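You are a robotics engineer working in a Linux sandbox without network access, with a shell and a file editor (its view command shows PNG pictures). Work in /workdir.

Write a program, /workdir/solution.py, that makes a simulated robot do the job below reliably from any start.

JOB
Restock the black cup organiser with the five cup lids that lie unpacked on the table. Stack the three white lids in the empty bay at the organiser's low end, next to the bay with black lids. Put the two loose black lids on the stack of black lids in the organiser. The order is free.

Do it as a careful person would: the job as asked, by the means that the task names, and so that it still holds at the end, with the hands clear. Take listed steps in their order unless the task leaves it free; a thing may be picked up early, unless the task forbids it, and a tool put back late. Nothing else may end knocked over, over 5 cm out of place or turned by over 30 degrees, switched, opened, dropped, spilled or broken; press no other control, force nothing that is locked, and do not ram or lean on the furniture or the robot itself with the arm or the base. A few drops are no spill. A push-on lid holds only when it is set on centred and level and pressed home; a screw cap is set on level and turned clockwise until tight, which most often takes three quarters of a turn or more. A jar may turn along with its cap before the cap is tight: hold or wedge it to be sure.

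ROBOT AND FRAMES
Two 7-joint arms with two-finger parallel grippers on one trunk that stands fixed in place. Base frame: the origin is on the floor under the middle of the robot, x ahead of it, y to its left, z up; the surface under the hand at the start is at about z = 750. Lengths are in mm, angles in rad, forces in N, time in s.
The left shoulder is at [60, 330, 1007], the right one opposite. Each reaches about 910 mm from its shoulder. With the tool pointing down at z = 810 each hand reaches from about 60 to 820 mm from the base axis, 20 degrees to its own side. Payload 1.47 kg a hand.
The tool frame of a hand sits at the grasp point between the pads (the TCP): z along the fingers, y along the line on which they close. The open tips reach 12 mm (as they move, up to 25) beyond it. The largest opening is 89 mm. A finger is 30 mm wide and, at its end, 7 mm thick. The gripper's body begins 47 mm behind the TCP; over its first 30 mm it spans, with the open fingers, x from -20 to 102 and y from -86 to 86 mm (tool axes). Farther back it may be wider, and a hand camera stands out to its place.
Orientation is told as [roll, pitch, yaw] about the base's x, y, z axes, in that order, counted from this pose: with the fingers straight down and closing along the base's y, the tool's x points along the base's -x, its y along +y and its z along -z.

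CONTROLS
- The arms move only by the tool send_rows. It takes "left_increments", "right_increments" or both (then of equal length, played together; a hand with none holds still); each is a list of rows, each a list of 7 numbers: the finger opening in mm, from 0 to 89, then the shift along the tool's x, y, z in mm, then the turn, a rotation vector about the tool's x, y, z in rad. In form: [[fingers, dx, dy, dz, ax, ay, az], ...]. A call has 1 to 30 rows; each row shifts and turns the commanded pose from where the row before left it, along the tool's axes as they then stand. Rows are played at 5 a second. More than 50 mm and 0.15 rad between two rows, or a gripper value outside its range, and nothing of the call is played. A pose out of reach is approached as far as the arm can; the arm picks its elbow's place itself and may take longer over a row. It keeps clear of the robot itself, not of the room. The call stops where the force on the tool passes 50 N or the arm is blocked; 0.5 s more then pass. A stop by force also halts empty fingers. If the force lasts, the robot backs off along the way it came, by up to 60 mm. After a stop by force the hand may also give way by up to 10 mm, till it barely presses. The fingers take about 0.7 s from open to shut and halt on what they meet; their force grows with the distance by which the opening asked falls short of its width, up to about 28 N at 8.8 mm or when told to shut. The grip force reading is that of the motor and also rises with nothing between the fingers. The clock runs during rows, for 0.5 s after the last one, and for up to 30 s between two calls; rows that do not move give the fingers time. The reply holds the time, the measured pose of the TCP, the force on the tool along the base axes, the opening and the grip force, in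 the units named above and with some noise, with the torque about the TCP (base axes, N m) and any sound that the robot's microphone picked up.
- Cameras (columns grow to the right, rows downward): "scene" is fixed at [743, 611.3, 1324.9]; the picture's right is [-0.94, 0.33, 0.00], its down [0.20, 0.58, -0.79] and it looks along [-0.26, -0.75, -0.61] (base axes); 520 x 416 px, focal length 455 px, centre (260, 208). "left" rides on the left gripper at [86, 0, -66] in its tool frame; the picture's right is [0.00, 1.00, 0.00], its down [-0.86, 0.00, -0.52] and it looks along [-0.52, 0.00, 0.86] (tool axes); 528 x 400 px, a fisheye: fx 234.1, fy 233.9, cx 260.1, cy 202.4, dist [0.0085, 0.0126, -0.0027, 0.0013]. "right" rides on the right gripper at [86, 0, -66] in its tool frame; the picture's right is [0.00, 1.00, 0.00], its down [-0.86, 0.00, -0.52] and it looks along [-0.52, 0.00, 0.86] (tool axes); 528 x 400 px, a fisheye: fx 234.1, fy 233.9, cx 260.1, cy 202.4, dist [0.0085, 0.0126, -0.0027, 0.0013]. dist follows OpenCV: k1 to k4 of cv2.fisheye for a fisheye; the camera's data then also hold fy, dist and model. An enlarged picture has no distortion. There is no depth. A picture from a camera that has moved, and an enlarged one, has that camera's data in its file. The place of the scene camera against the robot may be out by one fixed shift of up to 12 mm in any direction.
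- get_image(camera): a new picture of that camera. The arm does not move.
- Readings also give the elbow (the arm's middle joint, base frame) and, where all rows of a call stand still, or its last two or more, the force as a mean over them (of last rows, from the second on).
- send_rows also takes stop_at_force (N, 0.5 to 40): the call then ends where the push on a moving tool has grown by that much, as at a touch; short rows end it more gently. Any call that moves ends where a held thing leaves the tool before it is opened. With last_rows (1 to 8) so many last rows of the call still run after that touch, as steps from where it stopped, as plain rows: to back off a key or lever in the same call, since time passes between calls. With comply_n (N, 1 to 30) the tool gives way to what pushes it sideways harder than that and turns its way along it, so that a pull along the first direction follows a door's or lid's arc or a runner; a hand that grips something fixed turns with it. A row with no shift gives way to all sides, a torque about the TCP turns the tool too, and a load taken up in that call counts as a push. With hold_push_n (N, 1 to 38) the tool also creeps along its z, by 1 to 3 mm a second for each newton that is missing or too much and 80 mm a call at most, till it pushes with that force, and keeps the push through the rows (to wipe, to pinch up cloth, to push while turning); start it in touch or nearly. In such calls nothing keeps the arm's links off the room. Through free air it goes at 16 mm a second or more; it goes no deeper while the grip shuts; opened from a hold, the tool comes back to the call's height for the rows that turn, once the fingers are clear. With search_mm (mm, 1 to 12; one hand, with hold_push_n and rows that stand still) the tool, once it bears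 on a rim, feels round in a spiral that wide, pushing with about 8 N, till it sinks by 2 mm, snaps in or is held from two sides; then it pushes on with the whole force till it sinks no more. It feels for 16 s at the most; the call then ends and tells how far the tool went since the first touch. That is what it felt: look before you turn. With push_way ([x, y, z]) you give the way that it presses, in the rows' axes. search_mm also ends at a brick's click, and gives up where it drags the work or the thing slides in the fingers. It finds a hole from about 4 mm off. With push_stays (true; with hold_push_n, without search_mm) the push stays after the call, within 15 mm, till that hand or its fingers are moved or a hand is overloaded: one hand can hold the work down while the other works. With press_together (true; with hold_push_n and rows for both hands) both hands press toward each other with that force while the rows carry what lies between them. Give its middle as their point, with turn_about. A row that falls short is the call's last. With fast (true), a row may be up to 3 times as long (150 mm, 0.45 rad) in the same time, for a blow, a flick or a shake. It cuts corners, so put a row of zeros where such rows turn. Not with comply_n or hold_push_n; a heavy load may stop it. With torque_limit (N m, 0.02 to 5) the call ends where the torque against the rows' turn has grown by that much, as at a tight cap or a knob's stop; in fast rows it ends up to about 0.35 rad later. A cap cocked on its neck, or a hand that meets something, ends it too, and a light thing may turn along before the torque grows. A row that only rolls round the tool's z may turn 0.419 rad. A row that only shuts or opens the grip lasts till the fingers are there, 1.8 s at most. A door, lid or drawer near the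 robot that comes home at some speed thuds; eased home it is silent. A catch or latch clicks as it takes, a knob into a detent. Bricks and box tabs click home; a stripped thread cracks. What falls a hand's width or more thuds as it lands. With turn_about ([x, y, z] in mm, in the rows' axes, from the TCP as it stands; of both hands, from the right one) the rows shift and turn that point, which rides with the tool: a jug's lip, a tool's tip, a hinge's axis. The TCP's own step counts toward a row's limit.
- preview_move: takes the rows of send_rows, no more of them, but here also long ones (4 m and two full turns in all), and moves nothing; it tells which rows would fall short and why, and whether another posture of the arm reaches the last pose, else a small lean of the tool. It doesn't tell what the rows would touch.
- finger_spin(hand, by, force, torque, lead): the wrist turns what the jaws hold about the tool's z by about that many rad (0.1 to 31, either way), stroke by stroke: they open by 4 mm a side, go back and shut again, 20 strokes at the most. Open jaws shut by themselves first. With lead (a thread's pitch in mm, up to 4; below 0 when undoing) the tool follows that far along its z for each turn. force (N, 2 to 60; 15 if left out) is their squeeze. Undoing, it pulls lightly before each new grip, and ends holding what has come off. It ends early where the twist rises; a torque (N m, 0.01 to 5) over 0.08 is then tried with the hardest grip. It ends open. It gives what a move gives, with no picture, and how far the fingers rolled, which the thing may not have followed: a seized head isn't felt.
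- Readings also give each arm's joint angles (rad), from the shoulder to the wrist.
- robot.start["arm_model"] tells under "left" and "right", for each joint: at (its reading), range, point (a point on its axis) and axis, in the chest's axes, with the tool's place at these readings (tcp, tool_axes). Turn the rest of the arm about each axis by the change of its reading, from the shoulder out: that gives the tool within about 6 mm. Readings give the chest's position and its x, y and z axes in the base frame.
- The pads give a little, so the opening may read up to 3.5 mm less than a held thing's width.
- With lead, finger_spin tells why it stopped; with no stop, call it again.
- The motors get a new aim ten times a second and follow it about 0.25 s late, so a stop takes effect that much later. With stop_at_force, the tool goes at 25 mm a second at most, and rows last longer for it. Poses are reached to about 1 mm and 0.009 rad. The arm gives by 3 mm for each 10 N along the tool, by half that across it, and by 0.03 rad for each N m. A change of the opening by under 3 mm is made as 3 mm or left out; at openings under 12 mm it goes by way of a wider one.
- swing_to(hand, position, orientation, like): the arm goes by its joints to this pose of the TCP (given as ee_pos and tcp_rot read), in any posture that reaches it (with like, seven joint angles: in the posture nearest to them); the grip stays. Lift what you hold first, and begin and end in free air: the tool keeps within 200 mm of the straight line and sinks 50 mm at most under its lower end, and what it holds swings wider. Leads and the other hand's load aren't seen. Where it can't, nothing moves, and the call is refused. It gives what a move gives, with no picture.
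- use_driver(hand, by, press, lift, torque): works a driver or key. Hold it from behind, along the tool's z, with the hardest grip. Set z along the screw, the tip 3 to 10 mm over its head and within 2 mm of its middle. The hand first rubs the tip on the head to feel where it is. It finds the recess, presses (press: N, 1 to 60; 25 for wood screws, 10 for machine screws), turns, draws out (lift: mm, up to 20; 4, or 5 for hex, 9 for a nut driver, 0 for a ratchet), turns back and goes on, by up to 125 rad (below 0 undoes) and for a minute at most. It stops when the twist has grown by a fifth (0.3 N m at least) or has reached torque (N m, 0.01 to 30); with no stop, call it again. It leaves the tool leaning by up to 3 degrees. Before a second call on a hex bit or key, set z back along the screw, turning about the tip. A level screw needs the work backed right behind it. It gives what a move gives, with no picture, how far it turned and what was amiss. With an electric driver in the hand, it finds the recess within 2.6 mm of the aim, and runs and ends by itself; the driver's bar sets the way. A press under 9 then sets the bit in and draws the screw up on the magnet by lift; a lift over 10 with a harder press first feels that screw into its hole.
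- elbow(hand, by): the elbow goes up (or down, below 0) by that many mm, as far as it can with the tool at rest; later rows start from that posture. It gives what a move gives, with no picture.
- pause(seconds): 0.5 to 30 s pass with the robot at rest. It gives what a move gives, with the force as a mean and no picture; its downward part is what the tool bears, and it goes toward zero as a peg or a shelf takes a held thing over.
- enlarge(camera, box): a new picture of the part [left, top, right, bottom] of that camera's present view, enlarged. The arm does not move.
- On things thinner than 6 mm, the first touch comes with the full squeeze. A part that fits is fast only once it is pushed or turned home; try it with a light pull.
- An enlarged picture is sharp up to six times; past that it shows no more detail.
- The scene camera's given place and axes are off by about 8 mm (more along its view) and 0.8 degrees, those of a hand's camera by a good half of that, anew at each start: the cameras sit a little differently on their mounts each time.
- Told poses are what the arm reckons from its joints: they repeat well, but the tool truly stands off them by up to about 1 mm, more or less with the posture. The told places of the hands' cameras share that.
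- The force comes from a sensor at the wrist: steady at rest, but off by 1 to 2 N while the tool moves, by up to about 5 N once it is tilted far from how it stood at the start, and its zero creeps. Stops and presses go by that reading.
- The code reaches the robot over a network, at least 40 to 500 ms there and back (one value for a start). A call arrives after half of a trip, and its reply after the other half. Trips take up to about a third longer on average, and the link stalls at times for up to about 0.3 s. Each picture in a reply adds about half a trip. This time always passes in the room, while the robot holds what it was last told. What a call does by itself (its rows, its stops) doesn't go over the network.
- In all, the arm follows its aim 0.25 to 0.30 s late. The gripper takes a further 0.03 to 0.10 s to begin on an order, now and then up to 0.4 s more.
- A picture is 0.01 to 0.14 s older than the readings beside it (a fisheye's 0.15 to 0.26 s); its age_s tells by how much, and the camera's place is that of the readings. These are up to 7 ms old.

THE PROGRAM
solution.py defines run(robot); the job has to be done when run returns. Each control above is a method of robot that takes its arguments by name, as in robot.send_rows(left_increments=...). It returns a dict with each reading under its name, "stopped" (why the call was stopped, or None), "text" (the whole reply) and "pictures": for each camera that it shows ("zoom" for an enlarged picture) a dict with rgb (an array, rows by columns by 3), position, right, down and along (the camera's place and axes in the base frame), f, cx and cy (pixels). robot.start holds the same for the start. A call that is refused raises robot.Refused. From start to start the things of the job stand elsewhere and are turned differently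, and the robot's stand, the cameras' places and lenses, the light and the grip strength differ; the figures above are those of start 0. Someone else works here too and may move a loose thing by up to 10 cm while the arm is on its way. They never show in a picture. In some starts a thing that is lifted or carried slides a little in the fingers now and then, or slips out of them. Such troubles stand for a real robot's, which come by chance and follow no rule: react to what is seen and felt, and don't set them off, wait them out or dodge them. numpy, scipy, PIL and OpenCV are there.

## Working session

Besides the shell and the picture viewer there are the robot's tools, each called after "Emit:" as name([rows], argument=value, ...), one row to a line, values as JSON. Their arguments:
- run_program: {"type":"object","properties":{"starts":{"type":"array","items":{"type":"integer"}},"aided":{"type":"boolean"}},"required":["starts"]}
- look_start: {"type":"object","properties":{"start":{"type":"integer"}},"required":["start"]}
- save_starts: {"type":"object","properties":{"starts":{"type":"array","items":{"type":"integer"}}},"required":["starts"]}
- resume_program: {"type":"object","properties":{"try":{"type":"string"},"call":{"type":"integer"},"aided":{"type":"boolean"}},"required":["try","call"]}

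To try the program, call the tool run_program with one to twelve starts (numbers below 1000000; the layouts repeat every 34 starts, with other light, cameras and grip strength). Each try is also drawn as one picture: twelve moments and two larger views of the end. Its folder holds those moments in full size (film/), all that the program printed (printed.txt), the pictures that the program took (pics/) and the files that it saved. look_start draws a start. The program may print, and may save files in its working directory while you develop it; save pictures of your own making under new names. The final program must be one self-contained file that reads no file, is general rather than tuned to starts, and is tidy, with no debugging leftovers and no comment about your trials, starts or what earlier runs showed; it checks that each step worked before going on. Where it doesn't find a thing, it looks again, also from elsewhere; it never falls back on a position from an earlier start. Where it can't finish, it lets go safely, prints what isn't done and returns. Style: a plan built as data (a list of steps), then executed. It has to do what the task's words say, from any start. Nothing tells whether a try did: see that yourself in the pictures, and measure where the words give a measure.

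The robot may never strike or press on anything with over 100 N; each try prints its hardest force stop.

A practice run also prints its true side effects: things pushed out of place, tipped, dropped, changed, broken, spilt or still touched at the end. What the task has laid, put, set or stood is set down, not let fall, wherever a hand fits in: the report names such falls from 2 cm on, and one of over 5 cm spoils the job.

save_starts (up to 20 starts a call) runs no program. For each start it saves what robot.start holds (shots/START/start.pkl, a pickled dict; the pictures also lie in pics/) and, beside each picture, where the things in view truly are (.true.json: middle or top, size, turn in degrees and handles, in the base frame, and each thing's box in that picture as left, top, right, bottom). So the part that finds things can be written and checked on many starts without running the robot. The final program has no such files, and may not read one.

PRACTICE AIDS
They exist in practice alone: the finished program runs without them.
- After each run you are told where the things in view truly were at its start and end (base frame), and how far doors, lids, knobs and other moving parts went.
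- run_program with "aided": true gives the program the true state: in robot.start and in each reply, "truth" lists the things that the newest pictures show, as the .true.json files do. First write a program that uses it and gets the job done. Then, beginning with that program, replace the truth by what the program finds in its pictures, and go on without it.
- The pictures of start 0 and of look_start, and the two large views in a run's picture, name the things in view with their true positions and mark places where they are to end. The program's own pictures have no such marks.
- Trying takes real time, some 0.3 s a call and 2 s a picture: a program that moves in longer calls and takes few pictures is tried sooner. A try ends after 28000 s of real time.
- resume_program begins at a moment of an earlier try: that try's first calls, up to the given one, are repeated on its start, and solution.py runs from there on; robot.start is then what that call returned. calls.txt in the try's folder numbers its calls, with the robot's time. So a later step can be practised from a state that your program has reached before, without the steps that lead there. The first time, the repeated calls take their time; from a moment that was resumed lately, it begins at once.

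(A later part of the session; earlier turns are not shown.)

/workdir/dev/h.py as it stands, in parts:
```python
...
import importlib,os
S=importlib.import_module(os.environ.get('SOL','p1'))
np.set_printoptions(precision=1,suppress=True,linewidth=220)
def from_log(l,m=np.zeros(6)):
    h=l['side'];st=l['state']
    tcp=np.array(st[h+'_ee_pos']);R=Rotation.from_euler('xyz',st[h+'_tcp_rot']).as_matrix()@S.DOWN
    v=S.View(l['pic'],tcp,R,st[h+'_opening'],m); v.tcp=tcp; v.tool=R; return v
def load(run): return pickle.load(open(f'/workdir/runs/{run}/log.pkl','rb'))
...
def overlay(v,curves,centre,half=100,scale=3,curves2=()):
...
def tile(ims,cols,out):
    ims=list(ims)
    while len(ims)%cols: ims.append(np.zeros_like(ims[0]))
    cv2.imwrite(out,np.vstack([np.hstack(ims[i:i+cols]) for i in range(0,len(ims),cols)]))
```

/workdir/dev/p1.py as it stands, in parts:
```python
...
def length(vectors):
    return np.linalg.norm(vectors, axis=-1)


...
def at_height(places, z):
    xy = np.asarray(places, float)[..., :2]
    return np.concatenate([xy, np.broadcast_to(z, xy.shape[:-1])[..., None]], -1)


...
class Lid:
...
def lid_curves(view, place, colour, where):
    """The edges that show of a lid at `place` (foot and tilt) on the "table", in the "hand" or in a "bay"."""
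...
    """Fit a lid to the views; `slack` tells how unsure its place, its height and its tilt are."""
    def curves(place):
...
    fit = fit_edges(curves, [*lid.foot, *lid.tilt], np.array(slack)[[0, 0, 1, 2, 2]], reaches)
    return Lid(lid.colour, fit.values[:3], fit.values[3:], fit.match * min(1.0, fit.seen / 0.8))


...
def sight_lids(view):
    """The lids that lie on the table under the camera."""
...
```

```bash
cd /workdir/runs/009_start1; head -50 log.txt | cut -c1-260; tail -3 log.txt; head -c 600 printed.txt; tail -5 calls.txt | cut -c1-300
```

```text
  23 #20 cal left [ 0.3  0.1 -0.2  3.9 -5.3  1.5] org [641.   56.8   0.1] [('w', [536, 223, 751], 0.96), ('b', [681, 279, 751], 0.85), ('w', [391, -128, 750], 0.95), ('w', [478, 78, 752], 0.98)]
  50 #39 cal right [-0.5  0.5  0.4  2.  -2.9  2.9] org [642.2  58.4  -0.3] [('b', [518, -261, 751], 0.68), ('w', [390, -128, 751], 0.95), ('w', [476, 75, 754], 0.92), ('w', [536, 223, 751], 0.96), ('b', [681, 279, 751], 0.85)]
  64 #46 inspect i19 white left org [640.2  57.5   0.1] count 0 empty 0.11
  64 #46 pick left white [476.5  74.9 753.9] yaw 0.60 pitch 0.14 room 122.70
  72 #54   centre i20 z835 step [1.4 2.3] err [-0.1 -0.8] 0.74
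  77 #59   centre i21 z782 step [2.6 0.4] err [ 2.5 -0.4] 0.69
  82 #62    fingers 80.00 83.30 9.80 tip [481.   77.3 760.7]
  84 #65   load i22 [ -1.3  -1.1 -10.8] true [ -1.8  -0.6 -10.9] tilt 0 fit [-1.3 -1. ] 0.74 lean [0.1 0.3] 83.30 9.10
  87 #68   load i23 [ -1.5  -1.3 -10.3] true [ -1.5  -0.9 -10.6] tilt 0 fit [-1.1 -1.1] 0.76 lean [-0.2 -0.2] 83.30 9.10
  91 #72   lower left [697.6 122.  763.3] yaw 0.58 pitch 0.14 room 4.25
  99 #75    stop left [696.0, 120.8, 777.7] [0.0, 0.0, 0.2] stopped in row 8 (left hand): the force on the tool changed by as much as was asked; the commanded p 
 109 #84 inspect i25 white left org [640.   57.7   0.1] count 1 [696.8 120.7 752.2] [-0.9 -0.1] 0.94 err [ 0.8 -0.3 -0.3] tilt 0
 116 #91 inspect i27 white left org [640.1  58.6   0.1] count 1 [697.4 121.  752.2] [-1.8 -0.4] 0.90 err [ 1.4 -0.  -0.3] tilt 0
 116 #91 pick left white [535.9 223.1 751.2] yaw 0.58 pitch 0.14 room 64.20
 123 #97   centre i28 z835 step [-1.1 -0.2] err [-0.2 -1.1] 0.78
 128 #102 TROUBLE in centre_over the white lid is not where it was
 137 #111 inspect i31 white left org [640.2  58.    0.1] count 1 [697.1 120.5 752.6] [-1.4 -0.2] 0.97 err [ 1.1 -0.5  0.1] tilt 0
 137 #111 pick left white [577.  259.8 749.9] yaw 0.56 pitch 0.14 room 28.11
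 145 #118   centre i32 z835 step [-3.6 -1. ] err [-0.6 -0.3] 0.78
 150 #123   centre i33 z778 step [3.2 0.6] err [2.6 0.3] 0.62
 154 #126    fingers 80.00 83.30 9.10 tip [576.  258.9 760.9]
 158 #129    stop left [558.7, 127.2, 814.7] [0.2, 0.0, -0.4] stopped in row 4 (left hand): the held thing left the tool; the commanded pose is now the measured o 
 158 #129 TROUBLE in stack the left arm was stopped: stopped in row 4 (left hand): the held thing left the tool; the commanded pose is now the measured one
 167 #138 inspect i35 white left org [640.3  57.8   0.1] count 1 [696.8 120.7 752.8] [-0.9  0.2] 0.95 err [ 0.8 -0.3  0.3] tilt 0
 167 #138 pick left white [ 389.7 -128.3  750.5] yaw 0.60 pitch 0.14 room 204.95
 172 #140 TROUBLE in pick the left arm fell short of [ 390. -128.  850.]
 181 #148 inspect i37 white left org [640.3  58.    0. ] count 1 [697.1 120.7 752.2] [-1.2 -0.3] 0.92 err [ 1.1 -0.3 -0.3] tilt 0
 181 #148 pick left white [ 389.7 -128.3  750.5] yaw 0.60 pitch 0.14 room 204.68
 186 #150 TROUBLE in pick the left arm fell short of [ 390. -128.  850.]
 194 #158 inspect i39 white left org [640.   58.3   0. ] count 1 [697.7 121.2 751.3] [-2.2 -0.7] 0.92 err [ 1.7  0.2 -1.2] tilt 0
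 194 #158 pick left white [ 389.7 -128.3  750.5] yaw 0.60 pitch 0.18 room 207.78
 199 #160 TROUBLE in pick the left arm fell short of [ 390. -128.  850.]
 209 #168 inspect i41 white left org [640.2  57.4   0.1] count 1 [696.2 120.4 753.4] [-0.1  0.3] 0.96 err [ 0.2 -0.6  0.9] tilt 0
 209 #168 pick left white [ 389.7 -128.3  750.5] yaw 0.60 pitch 0.14 room 204.89
 214 #170 TROUBLE in pick the left arm fell short of [ 390. -128.  850.]
 223 #178 inspect i43 white left org [640.1  57.8   0. ] count 1 [697.  120.5 752.8] [-1.3 -0.3] 0.95 err [ 1.  -0.5  0.3] tilt 0
 223 #178 pick left white [ 389.7 -128.3  750.5] yaw 0.60 pitch 0.14 room 204.52
 228 #180 TROUBLE in pick the left arm fell short of [ 390. -128.  850.]
 237 #188 inspect i45 white left org [640.7  58.4  -0.3] count 1 [696.8 120.4 753.5] [-0.1  0.3] 0.89 err [ 0.8 -0.6  1. ] tilt 0
 237 #188 pick left white [ 389.7 -128.3  750.5] yaw 0.60 pitch 0.11 room 200.52
 242 #190 TROUBLE in pick the left arm fell short of [ 390. -128.  850.]
 250 #198 inspect i47 white left org [639.9  57.4   0. ] count 1 [696.8 120.5 752.4] [-1.2 -0.3] 0.94 err [ 0.8 -0.5 -0.1] tilt 0
 250 #198 pick left white [ 389.7 -128.3  750.5] yaw 0.60 pitch 0.14 room 204.28
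 255 #200 TROUBLE in pick the left arm fell short of [ 390. -128.  850.]
 264 #208 inspect i49 white left org [639.4  57.3   0. ] count 1 [697.1 120.6 751.3] [-1.9 -0.4] 0.93 err [ 1.1 -0.4 -1.2] tilt 0
 264 #208 pick left white [ 389.7 -128.3  750.5] yaw 0.60 pitch 0.18 room 207.14
 269 #210 TROUBLE in pick the left arm fell short of [ 390. -128.  850.]
 278 #218 inspect i51 white left org [640.1  57.4   0.1] count 1 [696.3 120.5 753.4] [-0.2  0.3] 0.95 err [ 0.3 -0.5  0.9] tilt 0
 278 #218 pick left white [ 389.7 -128.3  750.5] yaw 0.60 pitch 0.14 room 204.65
 283 #220 TROUBLE in pick the left arm fell short of [ 390. -128.  850.]
 442 #334 TROUBLE in inspect the right arm fell short of [696. -13. 869.]
 448 #338 TROUBLE in inspect the right arm fell short of [696. -13. 869.]
 455 #342 end; real 587.61
stack the second white lid: the white lid is not where it was
stack the second white lid: the left arm was stopped: stopped in row 4 (left hand): the held thing left the tool; the commanded pose is now the measured one
stack the second white lid: the left arm fell short of [ 390. -128.  850.]
stack the second white lid: the left arm fell short of [ 390. -128.  850.]
stack the second white lid: the left arm fell short of [ 390. -128.  850.]
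stack the second white lid: the left arm fell short of [ 390. -128.  850.]
stack the second white lid: the left arm fell short of [ 390. -128.  850.]
stack 338 447.5 s send_rows
339 448.7 s send_rows
340 449.9 s send_rows
341 451.3 s send_rows
342 455.2 s send_rows
```

View /workdir/runs/009_start1/film.png

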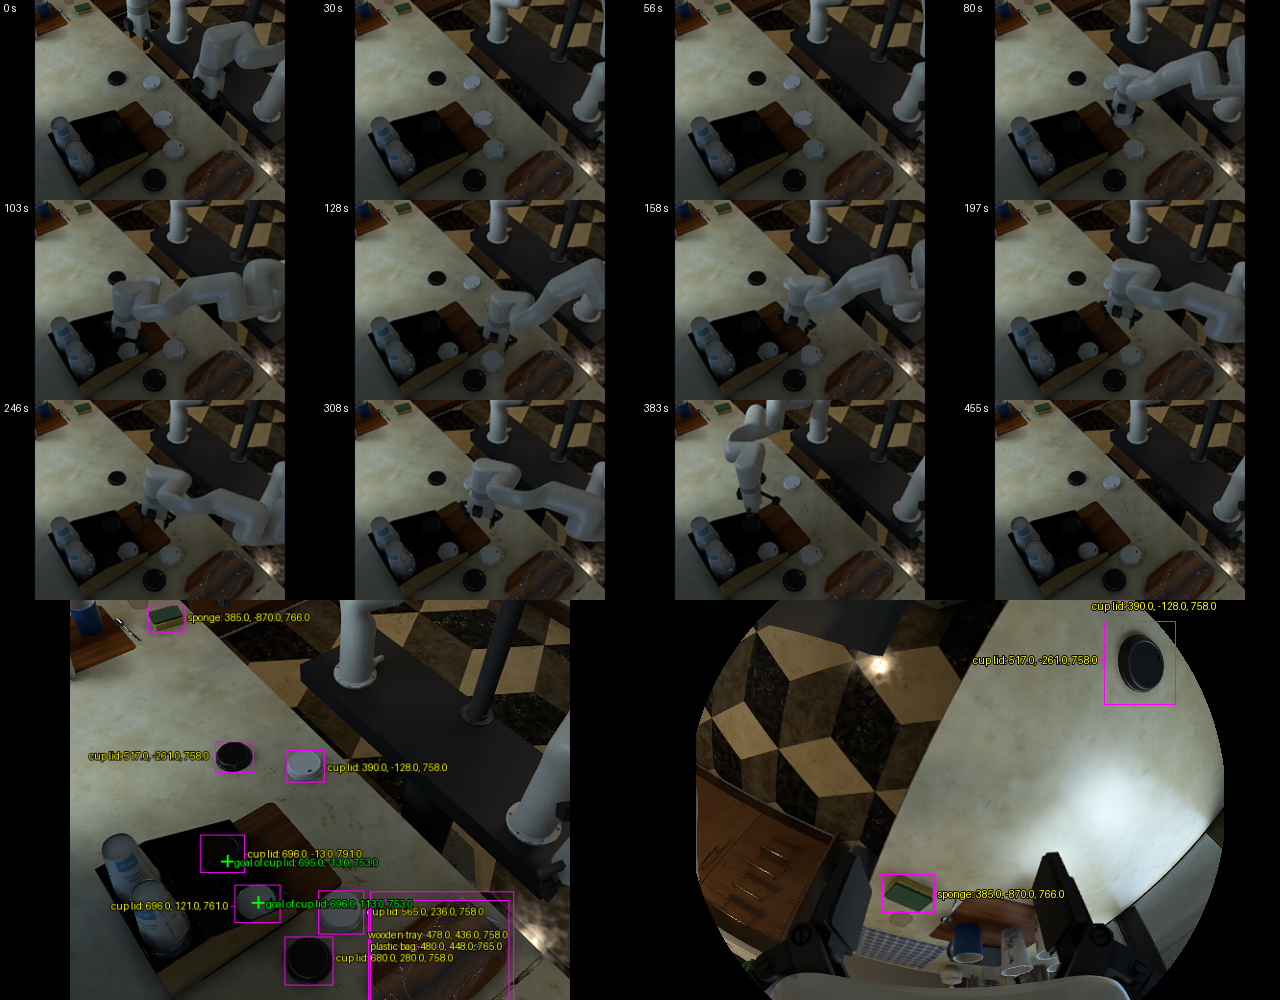

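```bash
cd /workdir/dev; sed -i "s/os.environ.get('SOL','p1')/os.environ.get('SOL','sol')/" h.py; cat > t16.py <<'E'
from h import *
L=load('009_start1');ims=[]
for i in (20,21,32,33):
    l=L[i]; v=from_log(l,l['mount'])
    T=np.array([[*t['centre'][:2],750.] for t in l['truth'] if t['name']=='cup lid']); c=T[S.length(T-v.tcp).argmin()]
    g=S.fit_lid([v],S.Lid('white',c),'table',(10,1e-4,1e-4)); print(g.foot-c,g.match)
    g=min(S.sight_lids(v),key=lambda x:S.length(x.foot-c)); print(g.foot-c,g.match)
    g=S.fit_lid([v],S.Lid('white',S.at_height(g.foot,750.)),'table',(10,1e-4,1e-4)); print(g.foot-c,g.match)
    ims.append(overlay(v,S.lid_curves(v,np.r_[g.foot,g.tilt],'white','table'),c+[0,0,8],90,2.5,S.lid_curves(v,np.r_[c,0,0],'white','table')))
tile(ims,4,'m1.png')
for l in L[:40]: print(l['tag'],l['side'],l['state'][l['side']+'_ee_pos'],l['state'][l['side']+'_joint angles'],l['state'][l['side']+'_elbow']) if l['tag']=='calibrate' else 0
E
python t16.py
```

```text
[-0.1 -0.8  0. ] 0.7199460245118374
[-0.6 -1.2  1.6] 0.9499365327158608
[-0.1 -0.8  0. ] 0.7389695688389488
[-0.3 -0.8  0. ] 0.5706035889003233
[ 2.4 -0.4 -0.2] 0.6502610736289622
[ 2.5 -0.4 -0. ] 0.6884642201870915
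[-0.6 -0.3 -0. ] 0.7818601677821317
[-0.6 -0.3  0.1] 0.7743872241473917
[-0.6 -0.3 -0. ] 0.7818172949919807
[ 2.6  0.3 -0. ] 0.6011813451906373
[ 3.   0.6 -0.8] 0.7788980902644443
[ 2.6  0.3 -0. ] 0.6405187669178912
calibrate left [670.5, 260.0, 1013.8] [0.681, 0.668, -0.918, 1.203, 0.517, 1.499, -2.908] [247.2, 232.1, 1217.1]
calibrate left [420.0, 129.5, 1013.1] [1.484, -0.346, -0.86, 2.124, -0.269, 1.265, -2.409] [93.8, 399.9, 1294.1]
calibrate left [483.8, 73.6, 864.9] [1.428, 0.342, -0.934, 2.082, 0.353, 0.88, -2.693] [120.0, 210.0, 1273.0]
calibrate left [482.4, 73.6, 863.4] [1.609, 0.468, -1.152, 2.073, 0.541, 0.937, -1.524] [101.9, 177.0, 1259.0]
calibrate left [482.7, 72.9, 864.2] [1.733, 0.695, -1.351, 2.042, 0.787, 1.079, -0.394] [79.0, 128.1, 1224.9]
calibrate left [431.6, 163.8, 864.3] [2.026, 0.621, -1.677, 2.37, 0.756, 1.004, -0.534] [34.1, 158.1, 1249.0]
calibrate left [373.4, 73.1, 864.3] [2.281, 0.702, -1.686, 2.367, 0.826, 1.058, -0.319] [-21.0, 155.9, 1235.1]
calibrate left [432.6, -17.4, 863.8] [1.894, 0.773, -1.351, 1.976, 0.85, 1.134, -0.209] [41.0, 111.9, 1209.0]
calibrate left [482.2, 73.8, 964.4] [1.843, 0.635, -1.574, 1.909, 0.665, 1.302, -0.323] [64.0, 148.9, 1243.1]
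calibrate right [670.1, -259.7, 1013.2] [2.602, -0.77, -2.005, 1.19, -0.688, 1.566, -2.292] [273.0, -402.0, 1201.9]
calibrate right [419.8, -130.0, 1014.3] [1.782, -0.534, -1.054, 2.114, -0.473, 1.339, -2.238] [130.9, -444.1, 1272.0]
calibrate right [387.9, -133.7, 864.5] [1.813, -0.426, -1.258, 2.484, -0.538, 0.871, -2.033] [134.1, -421.0, 1280.0]
calibrate right [388.1, -133.6, 863.9] [1.566, -0.253, -1.025, 2.503, -0.304, 0.794, -0.909] [105.0, -377.0, 1298.2]
calibrate right [387.6, -133.0, 864.0] [1.354, -0.19, -0.813, 2.505, -0.194, 0.78, 0.311] [92.9, -357.9, 1302.0]
calibrate right [337.7, -43.7, 863.4] [1.456, -0.096, -0.653, 2.449, -0.086, 0.773, 0.483] [93.1, -320.1, 1303.1]
calibrate right [278.2, -134.2, 863.9] [1.302, -0.545, -0.602, 2.786, -0.398, 0.857, 0.656] [57.9, -448.9, 1279.8]
calibrate right [338.9, -223.3, 864.6] [1.127, -0.597, -0.791, 2.756, -0.532, 0.904, 0.396] [36.1, -467.0, 1270.0]
calibrate right [387.8, -133.3, 963.7] [1.351, -0.396, -0.733, 2.339, -0.291, 1.121, 0.403] [77.0, -413.1, 1292.0]
```

View /workdir/dev/m1.png

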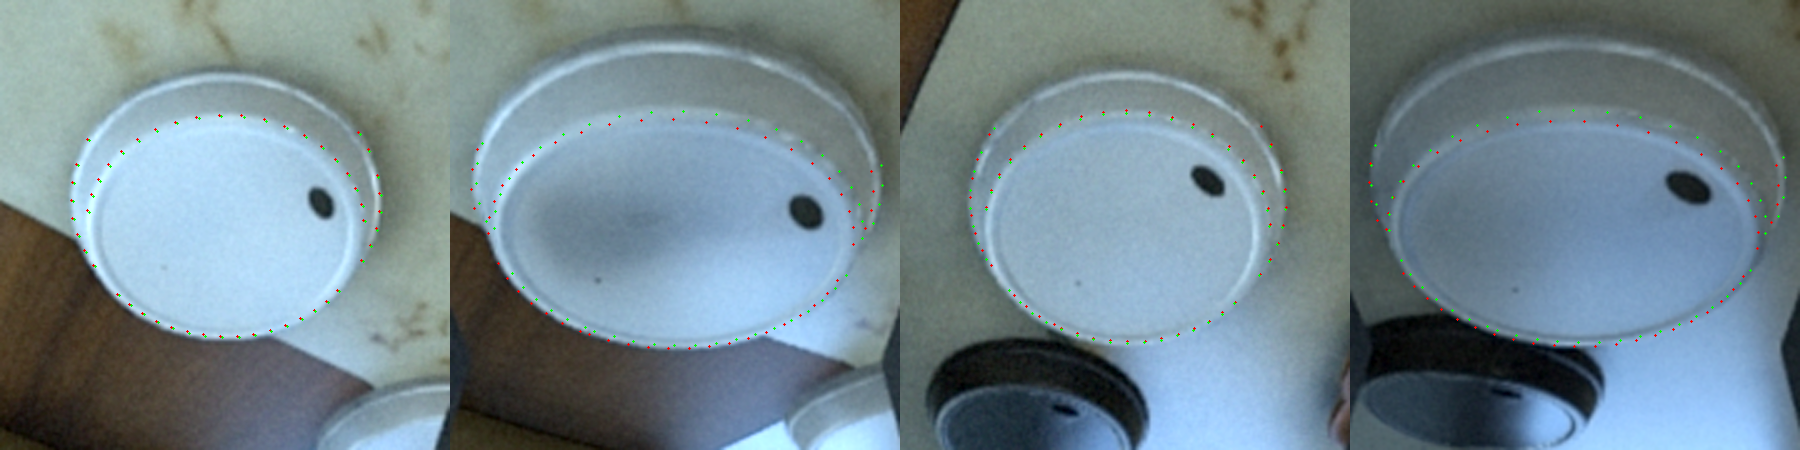

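```bash
cd /workdir/dev; sed -n 136,146p ../runs/009_start1/calls.txt; python - <<'E'
import pickle
L=pickle.load(open('../runs/009_start1/log.pkl','rb'))
for l in L[18:]: print(l['call'],l['tag'],l['side'],l['state'][l['side']+'_ee_pos'],l['state'][l['side']+'_joint angles'],l['state'][l['side']+'_elbow']) if l['call']<160 else 0
E
cat > x1.py <<'E'

def run(robot):
    print(robot.start['text'])
E
cat sol.py x1.py > ../solution.py
```

```text
136 165.7 s get_image
137 167.1 s send_rows
138 167.2 s get_image
139 169.6 s send_rows
140 172.0 s send_rows
141 173.2 s send_rows
142 174.4 s send_rows
143 176.8 s send_rows
144 178.4 s send_rows
145 179.4 s send_rows
146 179.4 s get_image
44 inspect left [696.4, 120.1, 847.3] [2.96, -0.937, -2.286, 1.295, -0.853, 1.178, -1.792] [319.0, 337.1, 1153.0]
46 inspect left [747.8, 152.8, 908.7] [3.072, -1.044, -2.288, 0.857, -0.838, 1.415, -2.007] [333.1, 309.1, 1125.1]
54 centre_over left [475.3, 73.3, 849.4] [2.618, -0.482, -1.943, 2.143, -0.763, 0.913, -1.408] [217.1, 364.0, 1258.0]
59 centre_over left [476.3, 76.0, 795.8] [2.735, -0.583, -2.096, 2.154, -0.902, 0.841, -1.319] [246.1, 361.0, 1237.0]
65 check_load left [558.2, 119.7, 813.3] [2.686, -0.668, -2.142, 1.96, -0.887, 0.913, -1.534] [262.1, 380.1, 1219.1]
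68 check_load left [694.8, 120.8, 858.0] [2.944, -0.932, -2.25, 1.295, -0.871, 1.208, -1.791] [317.9, 340.0, 1155.0]
82 inspect left [693.8, 120.5, 847.2] [2.937, -0.96, -2.236, 1.295, -0.895, 1.208, -1.777] [321.1, 342.0, 1149.0]
84 inspect left [744.2, 153.6, 909.2] [3.035, -1.037, -2.234, 0.906, -0.88, 1.412, -1.977] [332.0, 317.0, 1128.2]
89 inspect left [695.2, 119.1, 852.5] [2.955, -0.942, -2.26, 1.286, -0.867, 1.206, -1.798] [320.3, 338.1, 1152.0]
91 inspect left [744.4, 153.4, 909.2] [3.035, -1.023, -2.258, 0.92, -0.853, 1.393, -1.976] [330.0, 318.0, 1131.0]
97 centre_over left [534.2, 221.9, 849.4] [2.264, -0.428, -1.953, 2.19, -0.716, 0.824, -1.791] [187.1, 406.1, 1265.1]
102 centre_over left [533.0, 221.9, 793.0] [2.409, -0.531, -2.135, 2.211, -0.895, 0.726, -1.656] [217.9, 411.9, 1245.8]
109 inspect left [695.5, 120.5, 852.6] [2.953, -0.937, -2.265, 1.29, -0.86, 1.199, -1.799] [318.9, 338.1, 1152.9]
111 inspect left [745.6, 153.3, 908.4] [3.039, -1.023, -2.267, 0.918, -0.848, 1.388, -1.981] [330.1, 318.0, 1131.3]
118 centre_over left [574.9, 258.9, 848.6] [2.306, -0.511, -2.056, 2.07, -0.754, 0.853, -1.89] [204.8, 420.9, 1251.0]
123 centre_over left [572.1, 257.7, 792.4] [2.409, -0.604, -2.194, 2.093, -0.892, 0.761, -1.789] [231.0, 426.0, 1231.0]
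136 inspect left [695.3, 119.1, 853.0] [2.964, -0.935, -2.276, 1.285, -0.855, 1.201, -1.799] [319.0, 336.2, 1154.2]
138 inspect left [745.1, 153.2, 908.5] [3.053, -1.028, -2.278, 0.897, -0.841, 1.401, -1.99] [331.0, 314.0, 1129.0]
146 inspect left [694.4, 118.3, 853.5] [2.793, -1.288, -1.693, 1.258, -1.405, 1.531, -1.665] [343.7, 378.0, 1082.1]
148 inspect left [745.3, 152.8, 907.9] [2.95, -1.26, -1.703, 0.866, -1.381, 1.628, -1.901] [346.0, 332.9, 1090.1]
156 inspect left [694.9, 119.8, 852.5] [2.793, -1.276, -1.714, 1.258, -1.386, 1.515, -1.672] [343.1, 378.0, 1085.0]
158 inspect left [745.3, 152.1, 908.4] [2.953, -1.251, -1.724, 0.864, -1.363, 1.62, -1.904] [345.0, 331.8, 1091.0]
```

Emit:
resume_program(try="009_start1", call=140)

```text
start 1: the program ran to its end; ended at 172 s after 0 calls; force stops 0; side effects: none; picture: runs/010_start1/film.png
truly, at the start (base frame, mm): cup lid middle [535.0, 224.0, 758.0], turned -104.0 degrees; front left organiser bay top [696.0, 113.0, 753.0], turned -90.0 degrees; cup lid middle [478.0, 78.0, 758.0], turned -119.0 degrees; cup lid middle [390.0, -128.0, 758.0], turned 168.0 degrees; cup lid middle [517.0, -261.0, 758.0], turned 152.0 degrees; cup lid middle [680.0, 280.0, 758.0], turned -90.0 degrees; cup lid middle [696.0, -13.0, 785.0], turned 30.0 degrees; cup lid middle [696.0, -13.0, 791.0], turned 120.0 degrees; plastic bag middle [480.0, 448.0, 765.0]; wooden tray middle [478.0, 436.0, 758.0], turned -90.0 degrees
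truly, at the end (base frame, mm): cup lid middle [565.0, 236.0, 758.0], turned -105.0 degrees; front left organiser bay top [696.0, 113.0, 753.0], turned -90.0 degrees; cup lid middle [696.0, 121.0, 761.0], turned -119.0 degrees; cup lid middle [390.0, -128.0, 758.0], turned 168.0 degrees; cup lid middle [517.0, -261.0, 758.0], turned 152.0 degrees; cup lid middle [680.0, 280.0, 758.0], turned -90.0 degrees; cup lid middle [696.0, -13.0, 785.0], turned 30.0 degrees; cup lid middle [696.0, -13.0, 791.0], turned 120.0 degrees; sponge middle [385.0, -870.0, 766.0]; cup organiser middle [785.0, 58.0, 818.0], turned -90.0 degrees
clock: 172.0
left_ee_pos: [403.0, -104.8, 868.2]
left_tcp_rot: [-0.002, -0.136, 0.601]
left_contact_force: [0.1, 0.8, -0.2]
left_torque: [-0.1, 0.01, -0.01]
left_opening: 88.4
left_finger_force: 0.0
left_joint angles: [3.06, -1.159, -1.602, 1.747, -1.276, 1.555, -0.895]
left_elbow: [333.1, 300.0, 1123.1]
left hand out of reach, approached as far as the arm can: row 9 (row 9: joint 1 at its end (1 is at the shoulder); short by 29.0 mm and 0.0 rad)
right_ee_pos: [319.1, -520.4, 1014.0]
right_tcp_rot: [-0.004, 0.002, -1.101]
right_contact_force: [-0.2, -0.1, 0.5]
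right_torque: [0.04, -0.04, 0.0]
right_opening: 86.0
right_finger_force: 0.1
right_joint angles: [1.031, -1.417, -0.857, 2.283, -0.944, 1.974, -1.679]
right_elbow: [-52.1, -594.1, 1086.0]
left joints allow a turn about the tool's z of: [2.094, -3.84]
chest position: [0.1, -0.0, 1007.0]
chest axes: [[1.0, 0.0, 0.0], [0.0, 1.0, -0.0001], [0.0, 0.0001, 1.0]]
```

```bash
cd /workdir; ls; ls dev runs; cat dev/build.sh; wc -l dev/p1.py dev/p2.py dev/shim.py
```

```text
dev
pics
runs
shots
solution.py
start0
dev:
base.py
build.sh
cam.py
h.py
hole_mounts.pkl
m1.png
m2.png
model.py
mont.py
motion.py
mounts.pkl
p1.py
p2.py
pp.sh
search.py
sheet.py
shim.py
sol.py
summ.py
t1.py
t10.py
t11.py
t12.py
t13.py
t14.py
t15.py
t16.py
t2.py
t3.py
t4.py
t5.py
t6.py
t7.py
t8.py
t9.py
true_mounts.pkl
vis.py
x1.py

runs:
003_start0
004_start0
005_start9
006_start9
007_start0
007_start14
008_start1
008_start2
008_start23
008_start4
008_start5
008_start8
009_start1
010_start1
#!/bin/bash
cd /workdir/dev; cat p1.py p2.py > sol.py; cat sol.py "$@" > ../solution.py; python -m py_compile ../solution.py && wc -l ../solution.py; rm -rf ../__pycache__
  388 dev/p1.py
  499 dev/p2.py
   64 dev/shim.py
  951 total
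```

```bash
cd /workdir; cat dev/p1.py
```

```text
"""Restock the cup organiser: three white lids into the empty bay, two black lids onto the black stack.

All measuring is done with the hand cameras. Lengths are in mm, angles in rad, forces in N.
"""
from dataclasses import dataclass, replace

import cv2
import numpy as np
from scipy.ndimage import gaussian_filter1d, maximum_filter
from scipy.optimize import least_squares
from scipy.spatial.transform import Rotation

# The table and the lids. Heights on a lid count from its foot.
TABLE = 750.0
LID_RADIUS, LID_HEIGHT = 47.5, 17.0
LID_RINGS = np.array([[47.0, 0.0], [47.0, 4.5], [39.6, 16.0]])  # radius and height of what forms the outline
CROWN_RING = {"white": (40.0, 16.3), "black": (38.6, 17.1)}  # where the rounded top edge turns bright
SIP_HOLE_RADIUS, SIP_HOLE_HEIGHT = 29.8, 15.7
NEST_PITCH = 6.0

# The organiser, in its own frame: x inward from the middle of its low front face, y to the left.
BAY_FLOOR = 753.0
BAYS = {"white": (56.0, 63.0), "black": (56.0, -71.0)}  # where the stacks stand
RIM = np.array([  # the top edge of the outer walls, with the two notches in the front
    [150, 127, 870], [0, 127, 802], [0, 93, 802], [0, 85.5, 784], [0, 39.5, 784], [0, 32, 802],
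    [0, -32, 802], [0, -39.5, 784], [0, -85.5, 784], [0, -93, 802], [0, -127, 802], [150, -127, 870]])
BLOCKS = np.array([  # x from, x to, y from, y to, top at x = 0, slope of the top
    [0, 4, -127, 127, 802, 0], [108, 112, -127, 127, 828, 0], [0, 186, -19, -13, 789, 0.355],
    [0, 186, 123, 127, 802, 0.452], [0, 186, -127, -123, 802, 0.452], [186, 290, -127, 127, 886, 0],
    [186, 290, -118, 118, 995, 0]])  # the last is the room that the cups take

# The hand. Its "tip" is the point midway between the fingertips.
TIP = 14.0  # beyond the TCP
WRIST_BACK, WRIST_OUT, ARM_LENGTH = 260.8, 76.0, 643.0  # the wrist from the tip, and from the shoulder at most
OPEN, LOOSE, GRIP = 89.0, 86.0, 80.0
FINGER_EDGES = [  # half width, stand-off from the pad, height above the tip
    [(15, 0, 0), (15, 7, 0), (15, 7, 38)],
    [(9, 14, 5), (9, 14, 39), (8, 20, 47.6), (8, 25, 52.4), (8, 30, 59.4), (8, 35, 63), (8, 43, 80), (8, 43, 100)]]
BODY_BOXES = [  # x from, x to, half width, height from, height to
    (-20, 20, 50, 61, 91), (60, 108, 30, 70, 130), (-40, 40, 55, 91, 240), (-57, 0, 40, 101, 200)]

# Heights of the tip.
LOOKOUT_Z, CRUISE_Z, HOVER_Z, CARRY_Z = 1000.0, 850.0, 835.0, 800.0
LOOKOUTS = [(670, 260), (420, 130)]  # for the left hand; the right one mirrors them
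MORE_LOOKOUTS = [(540, 30), (520, 400), (330, 280), (740, 330)]
PARKING = (320, 520)
ATTEMPTS = 8

DOWN = np.diag([-1.0, 1.0, -1.0])
FIXED = 1e-4  # the slack of a value that a fit is to leave as it is


# ---------------------------------------------------------------- geometry

def turn(vector):
    return Rotation.from_rotvec(vector).as_matrix()


def tipped(tilt):
    """The rotation that tips the vertical toward the horizontal vector `tilt`, by its length."""
    return turn([-tilt[1], tilt[0], 0.0])


def length(vectors):
    return np.linalg.norm(vectors, axis=-1)


def unit(vectors):
    return vectors / length(vectors)[..., None]


def heading(angle):
    return np.stack([np.cos(angle), np.sin(angle)], -1)


def compass(count):
    return heading(np.arange(count) * 2 * np.pi / count)


def grid(*axes):
    return np.stack(np.meshgrid(*axes, indexing="ij"), -1)


def at_height(places, z):
    xy = np.asarray(places, float)[..., :2]
    return np.concatenate([xy, np.broadcast_to(z, xy.shape[:-1])[..., None]], -1)


def along_path(corners, spacing):
    """Points and tangents at about that spacing along a broken line."""
    corners = np.asarray(corners, float)
    points, tangents = [], []
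    for start, leg in zip(corners, np.diff(corners, axis=0)):
        count = max(1, round(length(leg) / spacing))
        points.append(start + np.outer((np.arange(count) + 0.5) / count, leg))
        tangents.append(np.tile(unit(leg), (count, 1)))
    return np.concatenate(points), np.concatenate(tangents)


@dataclass
class Lid:
    colour: str
    foot: np.ndarray
    tilt: tuple = (0.0, 0.0)
    match: float = 0.0  # how well it fitted the pictures, from 0 to 1


class Organiser:
    def __init__(self, place):
        self.place = np.array(place, float)  # x, y, yaw
        self.origin, self.axes = at_height(self.place, 0.0), turn([0.0, 0.0, self.place[2]])

    def to_base(self, points):
        return self.origin + np.asarray(points, float) @ self.axes.T

    def to_local(self, points):
        return (points - self.origin) @ self.axes

    def covers(self, point):
        x, y, _ = self.to_local(point)
        return 0 < x < 290 and abs(y) < 127

    def in_front(self, point):
        """The point, drawn back along the organiser's length to where a hand is free to travel and turn."""
        x, y, z = self.to_local(point)
        return self.to_base([min(x, -80.0), y, z])

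    def clearance(self, points):
        x, y, z = self.to_local(points).T[..., None]
        near, far, right, left, top, slope = BLOCKS.T
        beside = np.maximum.reduce([near - x, x - far, right - y, y - left])
        above = (z - top - slope * np.clip(x, near, far)) / np.hypot(1, slope)
        return np.where((beside > 0) & (above > 0), np.hypot(beside, above), np.maximum(beside, above)).min()


# ---------------------------------------------------------------- pictures

class View:
    """A picture of a hand's fisheye camera, with the hand itself masked out."""

    def __init__(self, picture, tcp, tool, opening, mount):
        self.picture = picture
        red, green, blue = np.moveaxis(cv2.GaussianBlur(picture["rgb"].astype(np.float32), (0, 0), 0.6), -1, 0)
        self.tones = np.dstack([(red + green + blue) / 3, 1.2 * (blue - (red + green) / 2), 0.8 * (red - green)])
        u, _, v = np.linalg.svd(np.array([picture[axis] for axis in ("right", "down", "along")], float))
        self.told_axes = u @ v
        self.remount(mount)
        rows, columns = np.indices(red.shape)
        in_lens = np.hypot(columns - picture["cx"], rows - picture["cy"]) < 1.08 * picture["f"]
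        self.clear = (in_lens & (rows > 2) & (rows < picture["cy"] + 0.56 * picture["f"])).astype(np.uint8)
        for side in (-1, 1):
            pad = grid([-18, 18], side * (opening / 2 + np.array([-2, 15])), [-30, 17])
            link = grid([-18, 18], side * np.array([opening / 2 - 8, 88]), [-80, -24])
            for part in (pad, link):
                self.hide(tcp + part.reshape(-1, 3) @ tool.T)
        self.bright = np.percentile(self.tones[..., 0][self.clear > 0], 90)

    def remount(self, mount):
        """Correct the camera's told place by a small turn and shift in its own axes."""
        self.origin = np.array(self.picture["position"], float) + mount[3:] @ self.told_axes
        self.axes = turn(mount[:3]).T @ self.told_axes

    def local(self, points):
        return (points - self.origin) @ self.axes.T

    def project(self, points):
        lens, local = self.picture, self.local(points)
        radius = length(local[..., :2]) + 1e-9
        angle = np.arctan2(radius, local[..., 2])
        scale = angle * np.polyval([*lens["dist"][::-1], 1.0], angle ** 2) / radius
        return local[..., :2] * scale[..., None] * [lens["f"], lens["fy"]] + [lens["cx"], lens["cy"]]

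    def hide(self, points):
        cv2.fillConvexPoly(self.clear, cv2.convexHull(self.project(points).astype(np.int32)), 0)

    def sample(self, points):
        """The tones (brightness first) at a two-dimensional array of points, and which of them are in sight."""
        pixels = self.project(points).astype(np.float32)
        return (cv2.remap(self.tones, pixels, None, cv2.INTER_LINEAR),
                cv2.remap(self.clear, pixels, None, cv2.INTER_NEAREST) > 0)


@dataclass
class Curve:
    """An edge expected in a view; it runs anticlockwise as seen from above."""
    view: View
    points: np.ndarray
    tangents: np.ndarray
    sign: int = 0  # 1: brighter outside, -1: brighter inside, 0: any change of tone
    used: object = True  # which of the points count


@dataclass
class Fit:
    values: np.ndarray
    seen: float  # share of the curves that is in sight
    match: float  # share of that which lies on edges of the picture


def find_edges(curve, reach):
    """Search across a curve for edges; gives their points and normals (camera axes), weights and visibility."""
    view, points = curve.view, curve.points
    normals = unit(np.cross(points - view.origin, curve.tangents))
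    pixel = length(points - view.origin) / view.picture["f"]
    across = np.linspace(-1, 1, 41)
    steps = across * (reach + 1.5 * pixel)[:, None]
    lines = points[:, None] + steps[..., None] * normals[:, None]
    tones, seen = zip(*(view.sample(lines + shift * curve.tangents[:, None]) for shift in (-1.6, -0.8, 0, 0.8, 1.6)))
    seen = np.all(seen, (0, 2)) & curve.used
    spacing = steps[:, 1] - steps[:, 0]
    slope = np.gradient(gaussian_filter1d(np.mean(tones, 0), 1.0, axis=1), axis=1) * (pixel / spacing)[:, None, None]
    strength = np.maximum(curve.sign * slope[..., 0], 0) if curve.sign else length(slope)
    peaks = np.zeros(strength.shape, bool)
    peaks[:, 1:-1] = (strength[:, 1:-1] >= strength[:, :-2]) & (strength[:, 1:-1] > strength[:, 2:])
    row, best = np.arange(len(points)), (peaks * strength * np.exp(-(1.3 * across) ** 2)).argmax(1).clip(1, 39)
    before, top, after = (strength[row, best + k] for k in (-1, 0, 1))
    offset = steps[row, best] + spacing * np.clip(0.5 * (after - before) / (2 * top - before - after + 1e-6), -0.5, 0.5)
    weight = seen * peaks[row, best] * top ** 2 / (top ** 2 + 1.5 ** 2)
    return view.local(points + offset[:, None] * normals), normals @ view.axes.T, weight, seen, pixel


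def fit_edges(curves, start, slack, reaches):
    """Move the values from `start`, by about `slack` at most, until curves(values) lie on the pictures' edges."""
    values = start = np.array(start, float)
    slack = np.array(slack, float)
    for reach in reaches:
        expected = curves(values)
        found, normals, weight, seen, pixel = map(np.concatenate, zip(*(find_edges(c, reach) for c in expected)))

        def misses(trial):
            points = np.concatenate([c.view.local(c.points) for c in curves(trial)])
            return ((points - found) * normals).sum(1) / pixel

        tolerance = np.maximum(0.5, 0.25 * reach / pixel)
        for _ in range(4):
            miss = misses(values)
            jacobian = np.stack([(misses(values + nudge) - miss) * 1e3 for nudge in np.diag(slack) * 1e-3], 1)
            weighted = jacobian.T * weight / (1 + (miss / tolerance) ** 2)
            values = values - slack * np.linalg.solve(weighted @ jacobian + np.eye(len(start)),
                                                      weighted @ miss + (values - start) / slack)
    used = sum(np.broadcast_to(c.used, len(c.points)).sum() for c in expected)
    return Fit(values, seen.sum() / used, (weight * (np.abs(misses(values)) < 1.0)).sum() / max(seen.sum(), 1))


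# ---------------------------------------------------------------- finding lids

AROUND = compass(90)
ALONG = at_height(AROUND[:, ::-1] * [-1, 1], 0.0)


def silhouette(eye, feet, directions):
    """The outline of level lids as seen from `eye`, on the plane of their feet."""
    height = eye[2] - feet[..., 2:]
    spread = height / (height - LID_RINGS[:, 1])
    centres = eye[:2] + (feet[..., None, :2] - eye[:2]) * spread[..., None]
    radii = LID_RINGS[:, 0] * spread
    ring = (centres @ directions.T + radii[..., None]).argmax(-2)
    return np.take_along_axis(centres, ring[..., None], -2) + np.take_along_axis(radii, ring, -1)[..., None] * directions


def lid_curves(view, place, colour, where):
    """The edges that show of a lid at `place` (foot and tilt) on the "table", in the "hand" or in a "bay"."""
    foot, axes = place[:3], tipped(place[3:])
    radius, height = CROWN_RING[colour]
    crown = Curve(view, foot + at_height(radius * AROUND, height) @ axes.T, ALONG @ axes.T, -1)
    if where == "bay":
        return [crown]
    eye = (view.origin - foot) @ axes
    facing = AROUND @ unit(eye)[:2]
    outline = Curve(view, foot + at_height(silhouette(eye, np.zeros(3), AROUND), 0.0) @ axes.T, crown.tangents)
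    if where == "table" and colour == "white":  # its near foot fades into the table
        outline.used = facing < 0.35
    return [outline, replace(crown, used=facing > 0.1)]


def fit_lid(views, lid, where, slack, reaches=(4, 2.5, 1.5)):
    """Fit a lid to the views; `slack` tells how unsure its place, its height and its tilt are."""
    def curves(place):
        return [curve for view in views for curve in lid_curves(view, place, lid.colour, where)]
    fit = fit_edges(curves, [*lid.foot, *lid.tilt], np.array(slack)[[0, 0, 1, 2, 2]], reaches)
    return Lid(lid.colour, fit.values[:3], fit.values[3:], fit.match * min(1.0, fit.seen / 0.8))


def lid_candidates(view):
    """Places on the table under the camera where edges run as the outline of a lid would."""
    span, margin, fine, pitch = max(view.origin[2] - TABLE, 160.0), 90.0, 1.5, 3.0
    corner = view.origin[:2] - span - margin
    tones, seen = view.sample(at_height(corner + grid(*[np.arange(0, 2 * (span + margin), fine)] * 2), TABLE))
    seen = cv2.erode(seen.astype(np.uint8), np.ones((5, 5), np.uint8))
    dx, dy = np.gradient(cv2.GaussianBlur(tones, (0, 0), 0.8), axis=(0, 1))
    xx, yy, xy = (cv2.GaussianBlur((a * b).sum(-1), (0, 0), 1.0) for a, b in ((dx, dx), (dy, dy), (dx, dy)))
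    flow = (xx - yy + 2j * xy) / (xx + yy + 1.0) * seen
    offsets, directions = grid(*[np.arange(-span, span, pitch)] * 2), compass(32)
    feet = at_height(view.origin[:2] + offsets, TABLE)
    cells = np.rint((silhouette(view.origin, feet, directions) - corner) / fine).astype(int).clip(0, len(seen) - 1)
    i, j = cells[..., 0], cells[..., 1]
    score = (flow[i, j] * (directions @ [1, -1j]) ** 2).real.sum(-1) / np.maximum(seen[i, j].sum(-1), 24)
    return feet[(score == maximum_filter(score, int(60 / pitch))) & (score > 0.5) & (length(offsets) < span)]


def wall_tone(view, foot):
    """The brightness of a lid's side wall against the bright parts of the picture; its top may glare."""
    near = AROUND[np.argsort(AROUND @ (view.origin - foot)[:2])[-40:]]
    return np.median(view.sample(foot + at_height(43.0 * near, 9.0)[None])[0][..., 0]) / view.bright


def sip_hole(view, foot):
    """The middle of the dark hole in a white lid, or None if it doesn't show."""
    offsets = grid(*[np.arange(-42, 42, 0.5)] * 2)
    points = foot + at_height(offsets, SIP_HOLE_HEIGHT)
    tones, seen = view.sample(points)
    tone, top = tones[..., 0], length(offsets) < 36
    smooth = np.where(top, cv2.GaussianBlur(tone, (0, 0), 3), np.inf)
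    darkest, white = np.unravel_index(smooth.argmin(), smooth.shape), np.median(tone[top])
    if not seen[top].all() or smooth[darkest] > 0.6 * white:
        return None
    weight = np.maximum(0.8 * white - tone, 0) * (length(offsets - offsets[darkest]) < 9)
    hole = (points * weight[..., None]).sum((0, 1)) / weight.sum()
    return hole if abs(length(hole[:2] - foot[:2]) - SIP_HOLE_RADIUS) < 4 else None


def sight_lids(view):
    """The lids that lie on the table under the camera."""
    lids = []
    for foot in lid_candidates(view):
        colour = "white" if wall_tone(view, foot) > 0.3 else "black"
        lid = fit_lid([view], Lid(colour, foot), "table", (10, 8, FIXED))
        if lid.match > 0.45 and (colour == "black" or sip_hole(view, lid.foot) is not None):
            lids.append(lid)
    return lids


def fit_mount(views):
    """The camera mount that makes the white lids' sip holes agree among the views, and the misses in pixels."""
    holes, sightings = [], []
    for view in views:
        for lid in sight_lids(view):
            if lid.colour == "white":
                hole = sip_hole(view, lid.foot)
                if all(length(hole[:2] - known) > 30 for known in holes):
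                    holes.append(hole[:2])
                sightings.append((view, length(hole[:2] - holes).argmin(), unit(view.local(hole))))
    slack = np.array([0.008] * 3 + [5.0] * 3)

    def misses(values):
        for view in views:
            view.remount(values[:6])
        places = at_height(values[6:].reshape(-1, 2), TABLE + SIP_HOLE_HEIGHT)
        return np.array([(unit(view.local(places[k])) - ray) * view.picture["f"] for view, k, ray in sightings])

    values = np.r_[np.zeros(6), np.ravel(holes)]
    for loss in ("soft_l1", "cauchy"):
        values = least_squares(lambda v: np.r_[misses(v).ravel() / 0.3, v[:6] / slack], values, loss=loss).x
    return values[:6], length(misses(values).reshape(-1, 3))


# ---------------------------------------------------------------- finding the organiser

RIM_POINTS, RIM_TANGENTS = along_path(RIM, 4.0)


def fit_organiser(views, organiser, reaches=(6, 3, 1.5)):
    def curves(place):
        trial = Organiser(place)
        return [Curve(view, trial.to_base(RIM_POINTS), RIM_TANGENTS @ trial.axes.T, 1) for view in views]
    return fit_edges(curves, organiser.place, [10, 10, 0.05], reaches)


def search_organiser(views):
    """Slide the rim over the table until it is dark just inside it and light just outside."""
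    cell = 4.0
    plane = grid(np.arange(250, 950, cell), np.arange(-500, 500, cell))
    probes = [(np.array([0, y, 802]), np.array([1, 0, 0])) for y in (-110, -80, -40, -15, 15, 40, 80, 110)]
    probes += [(np.array([x, 127 * side, 802 + 0.45 * x]), np.array([0, -side, 0]))
               for x in (15, 55, 95, 135) for side in (-1, 1)]
    darkness = {}
    for z in {point[2] for point, _ in probes}:
        samples = [(view, *view.sample(at_height(plane, z))) for view in views]
        darkness[z] = (sum(seen * (1 / (1 + (tones[..., 0] / (0.13 * view.bright)) ** 4) - 0.5)
                           for view, tones, seen in samples) / np.maximum(sum(seen for *_, seen in samples), 1))
    places = []
    for yaw in np.arange(-0.6, 0.61, 0.05):
        score = sum(sign * np.roll(darkness[point[2]],
                                   -np.rint((turn([0, 0, yaw]) @ (point + sign * 8 * inward))[:2] / cell).astype(int), (0, 1))
                    for point, inward in probes for sign in (1, -1))
        score = cv2.GaussianBlur(score, (0, 0), 1.5)
        places.append((score.max(), *plane.reshape(-1, 2)[score.argmax()], yaw))
    return fit_organiser(views, Organiser(max(places)[1:]), (12, 8, 5, 3, 2))
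```

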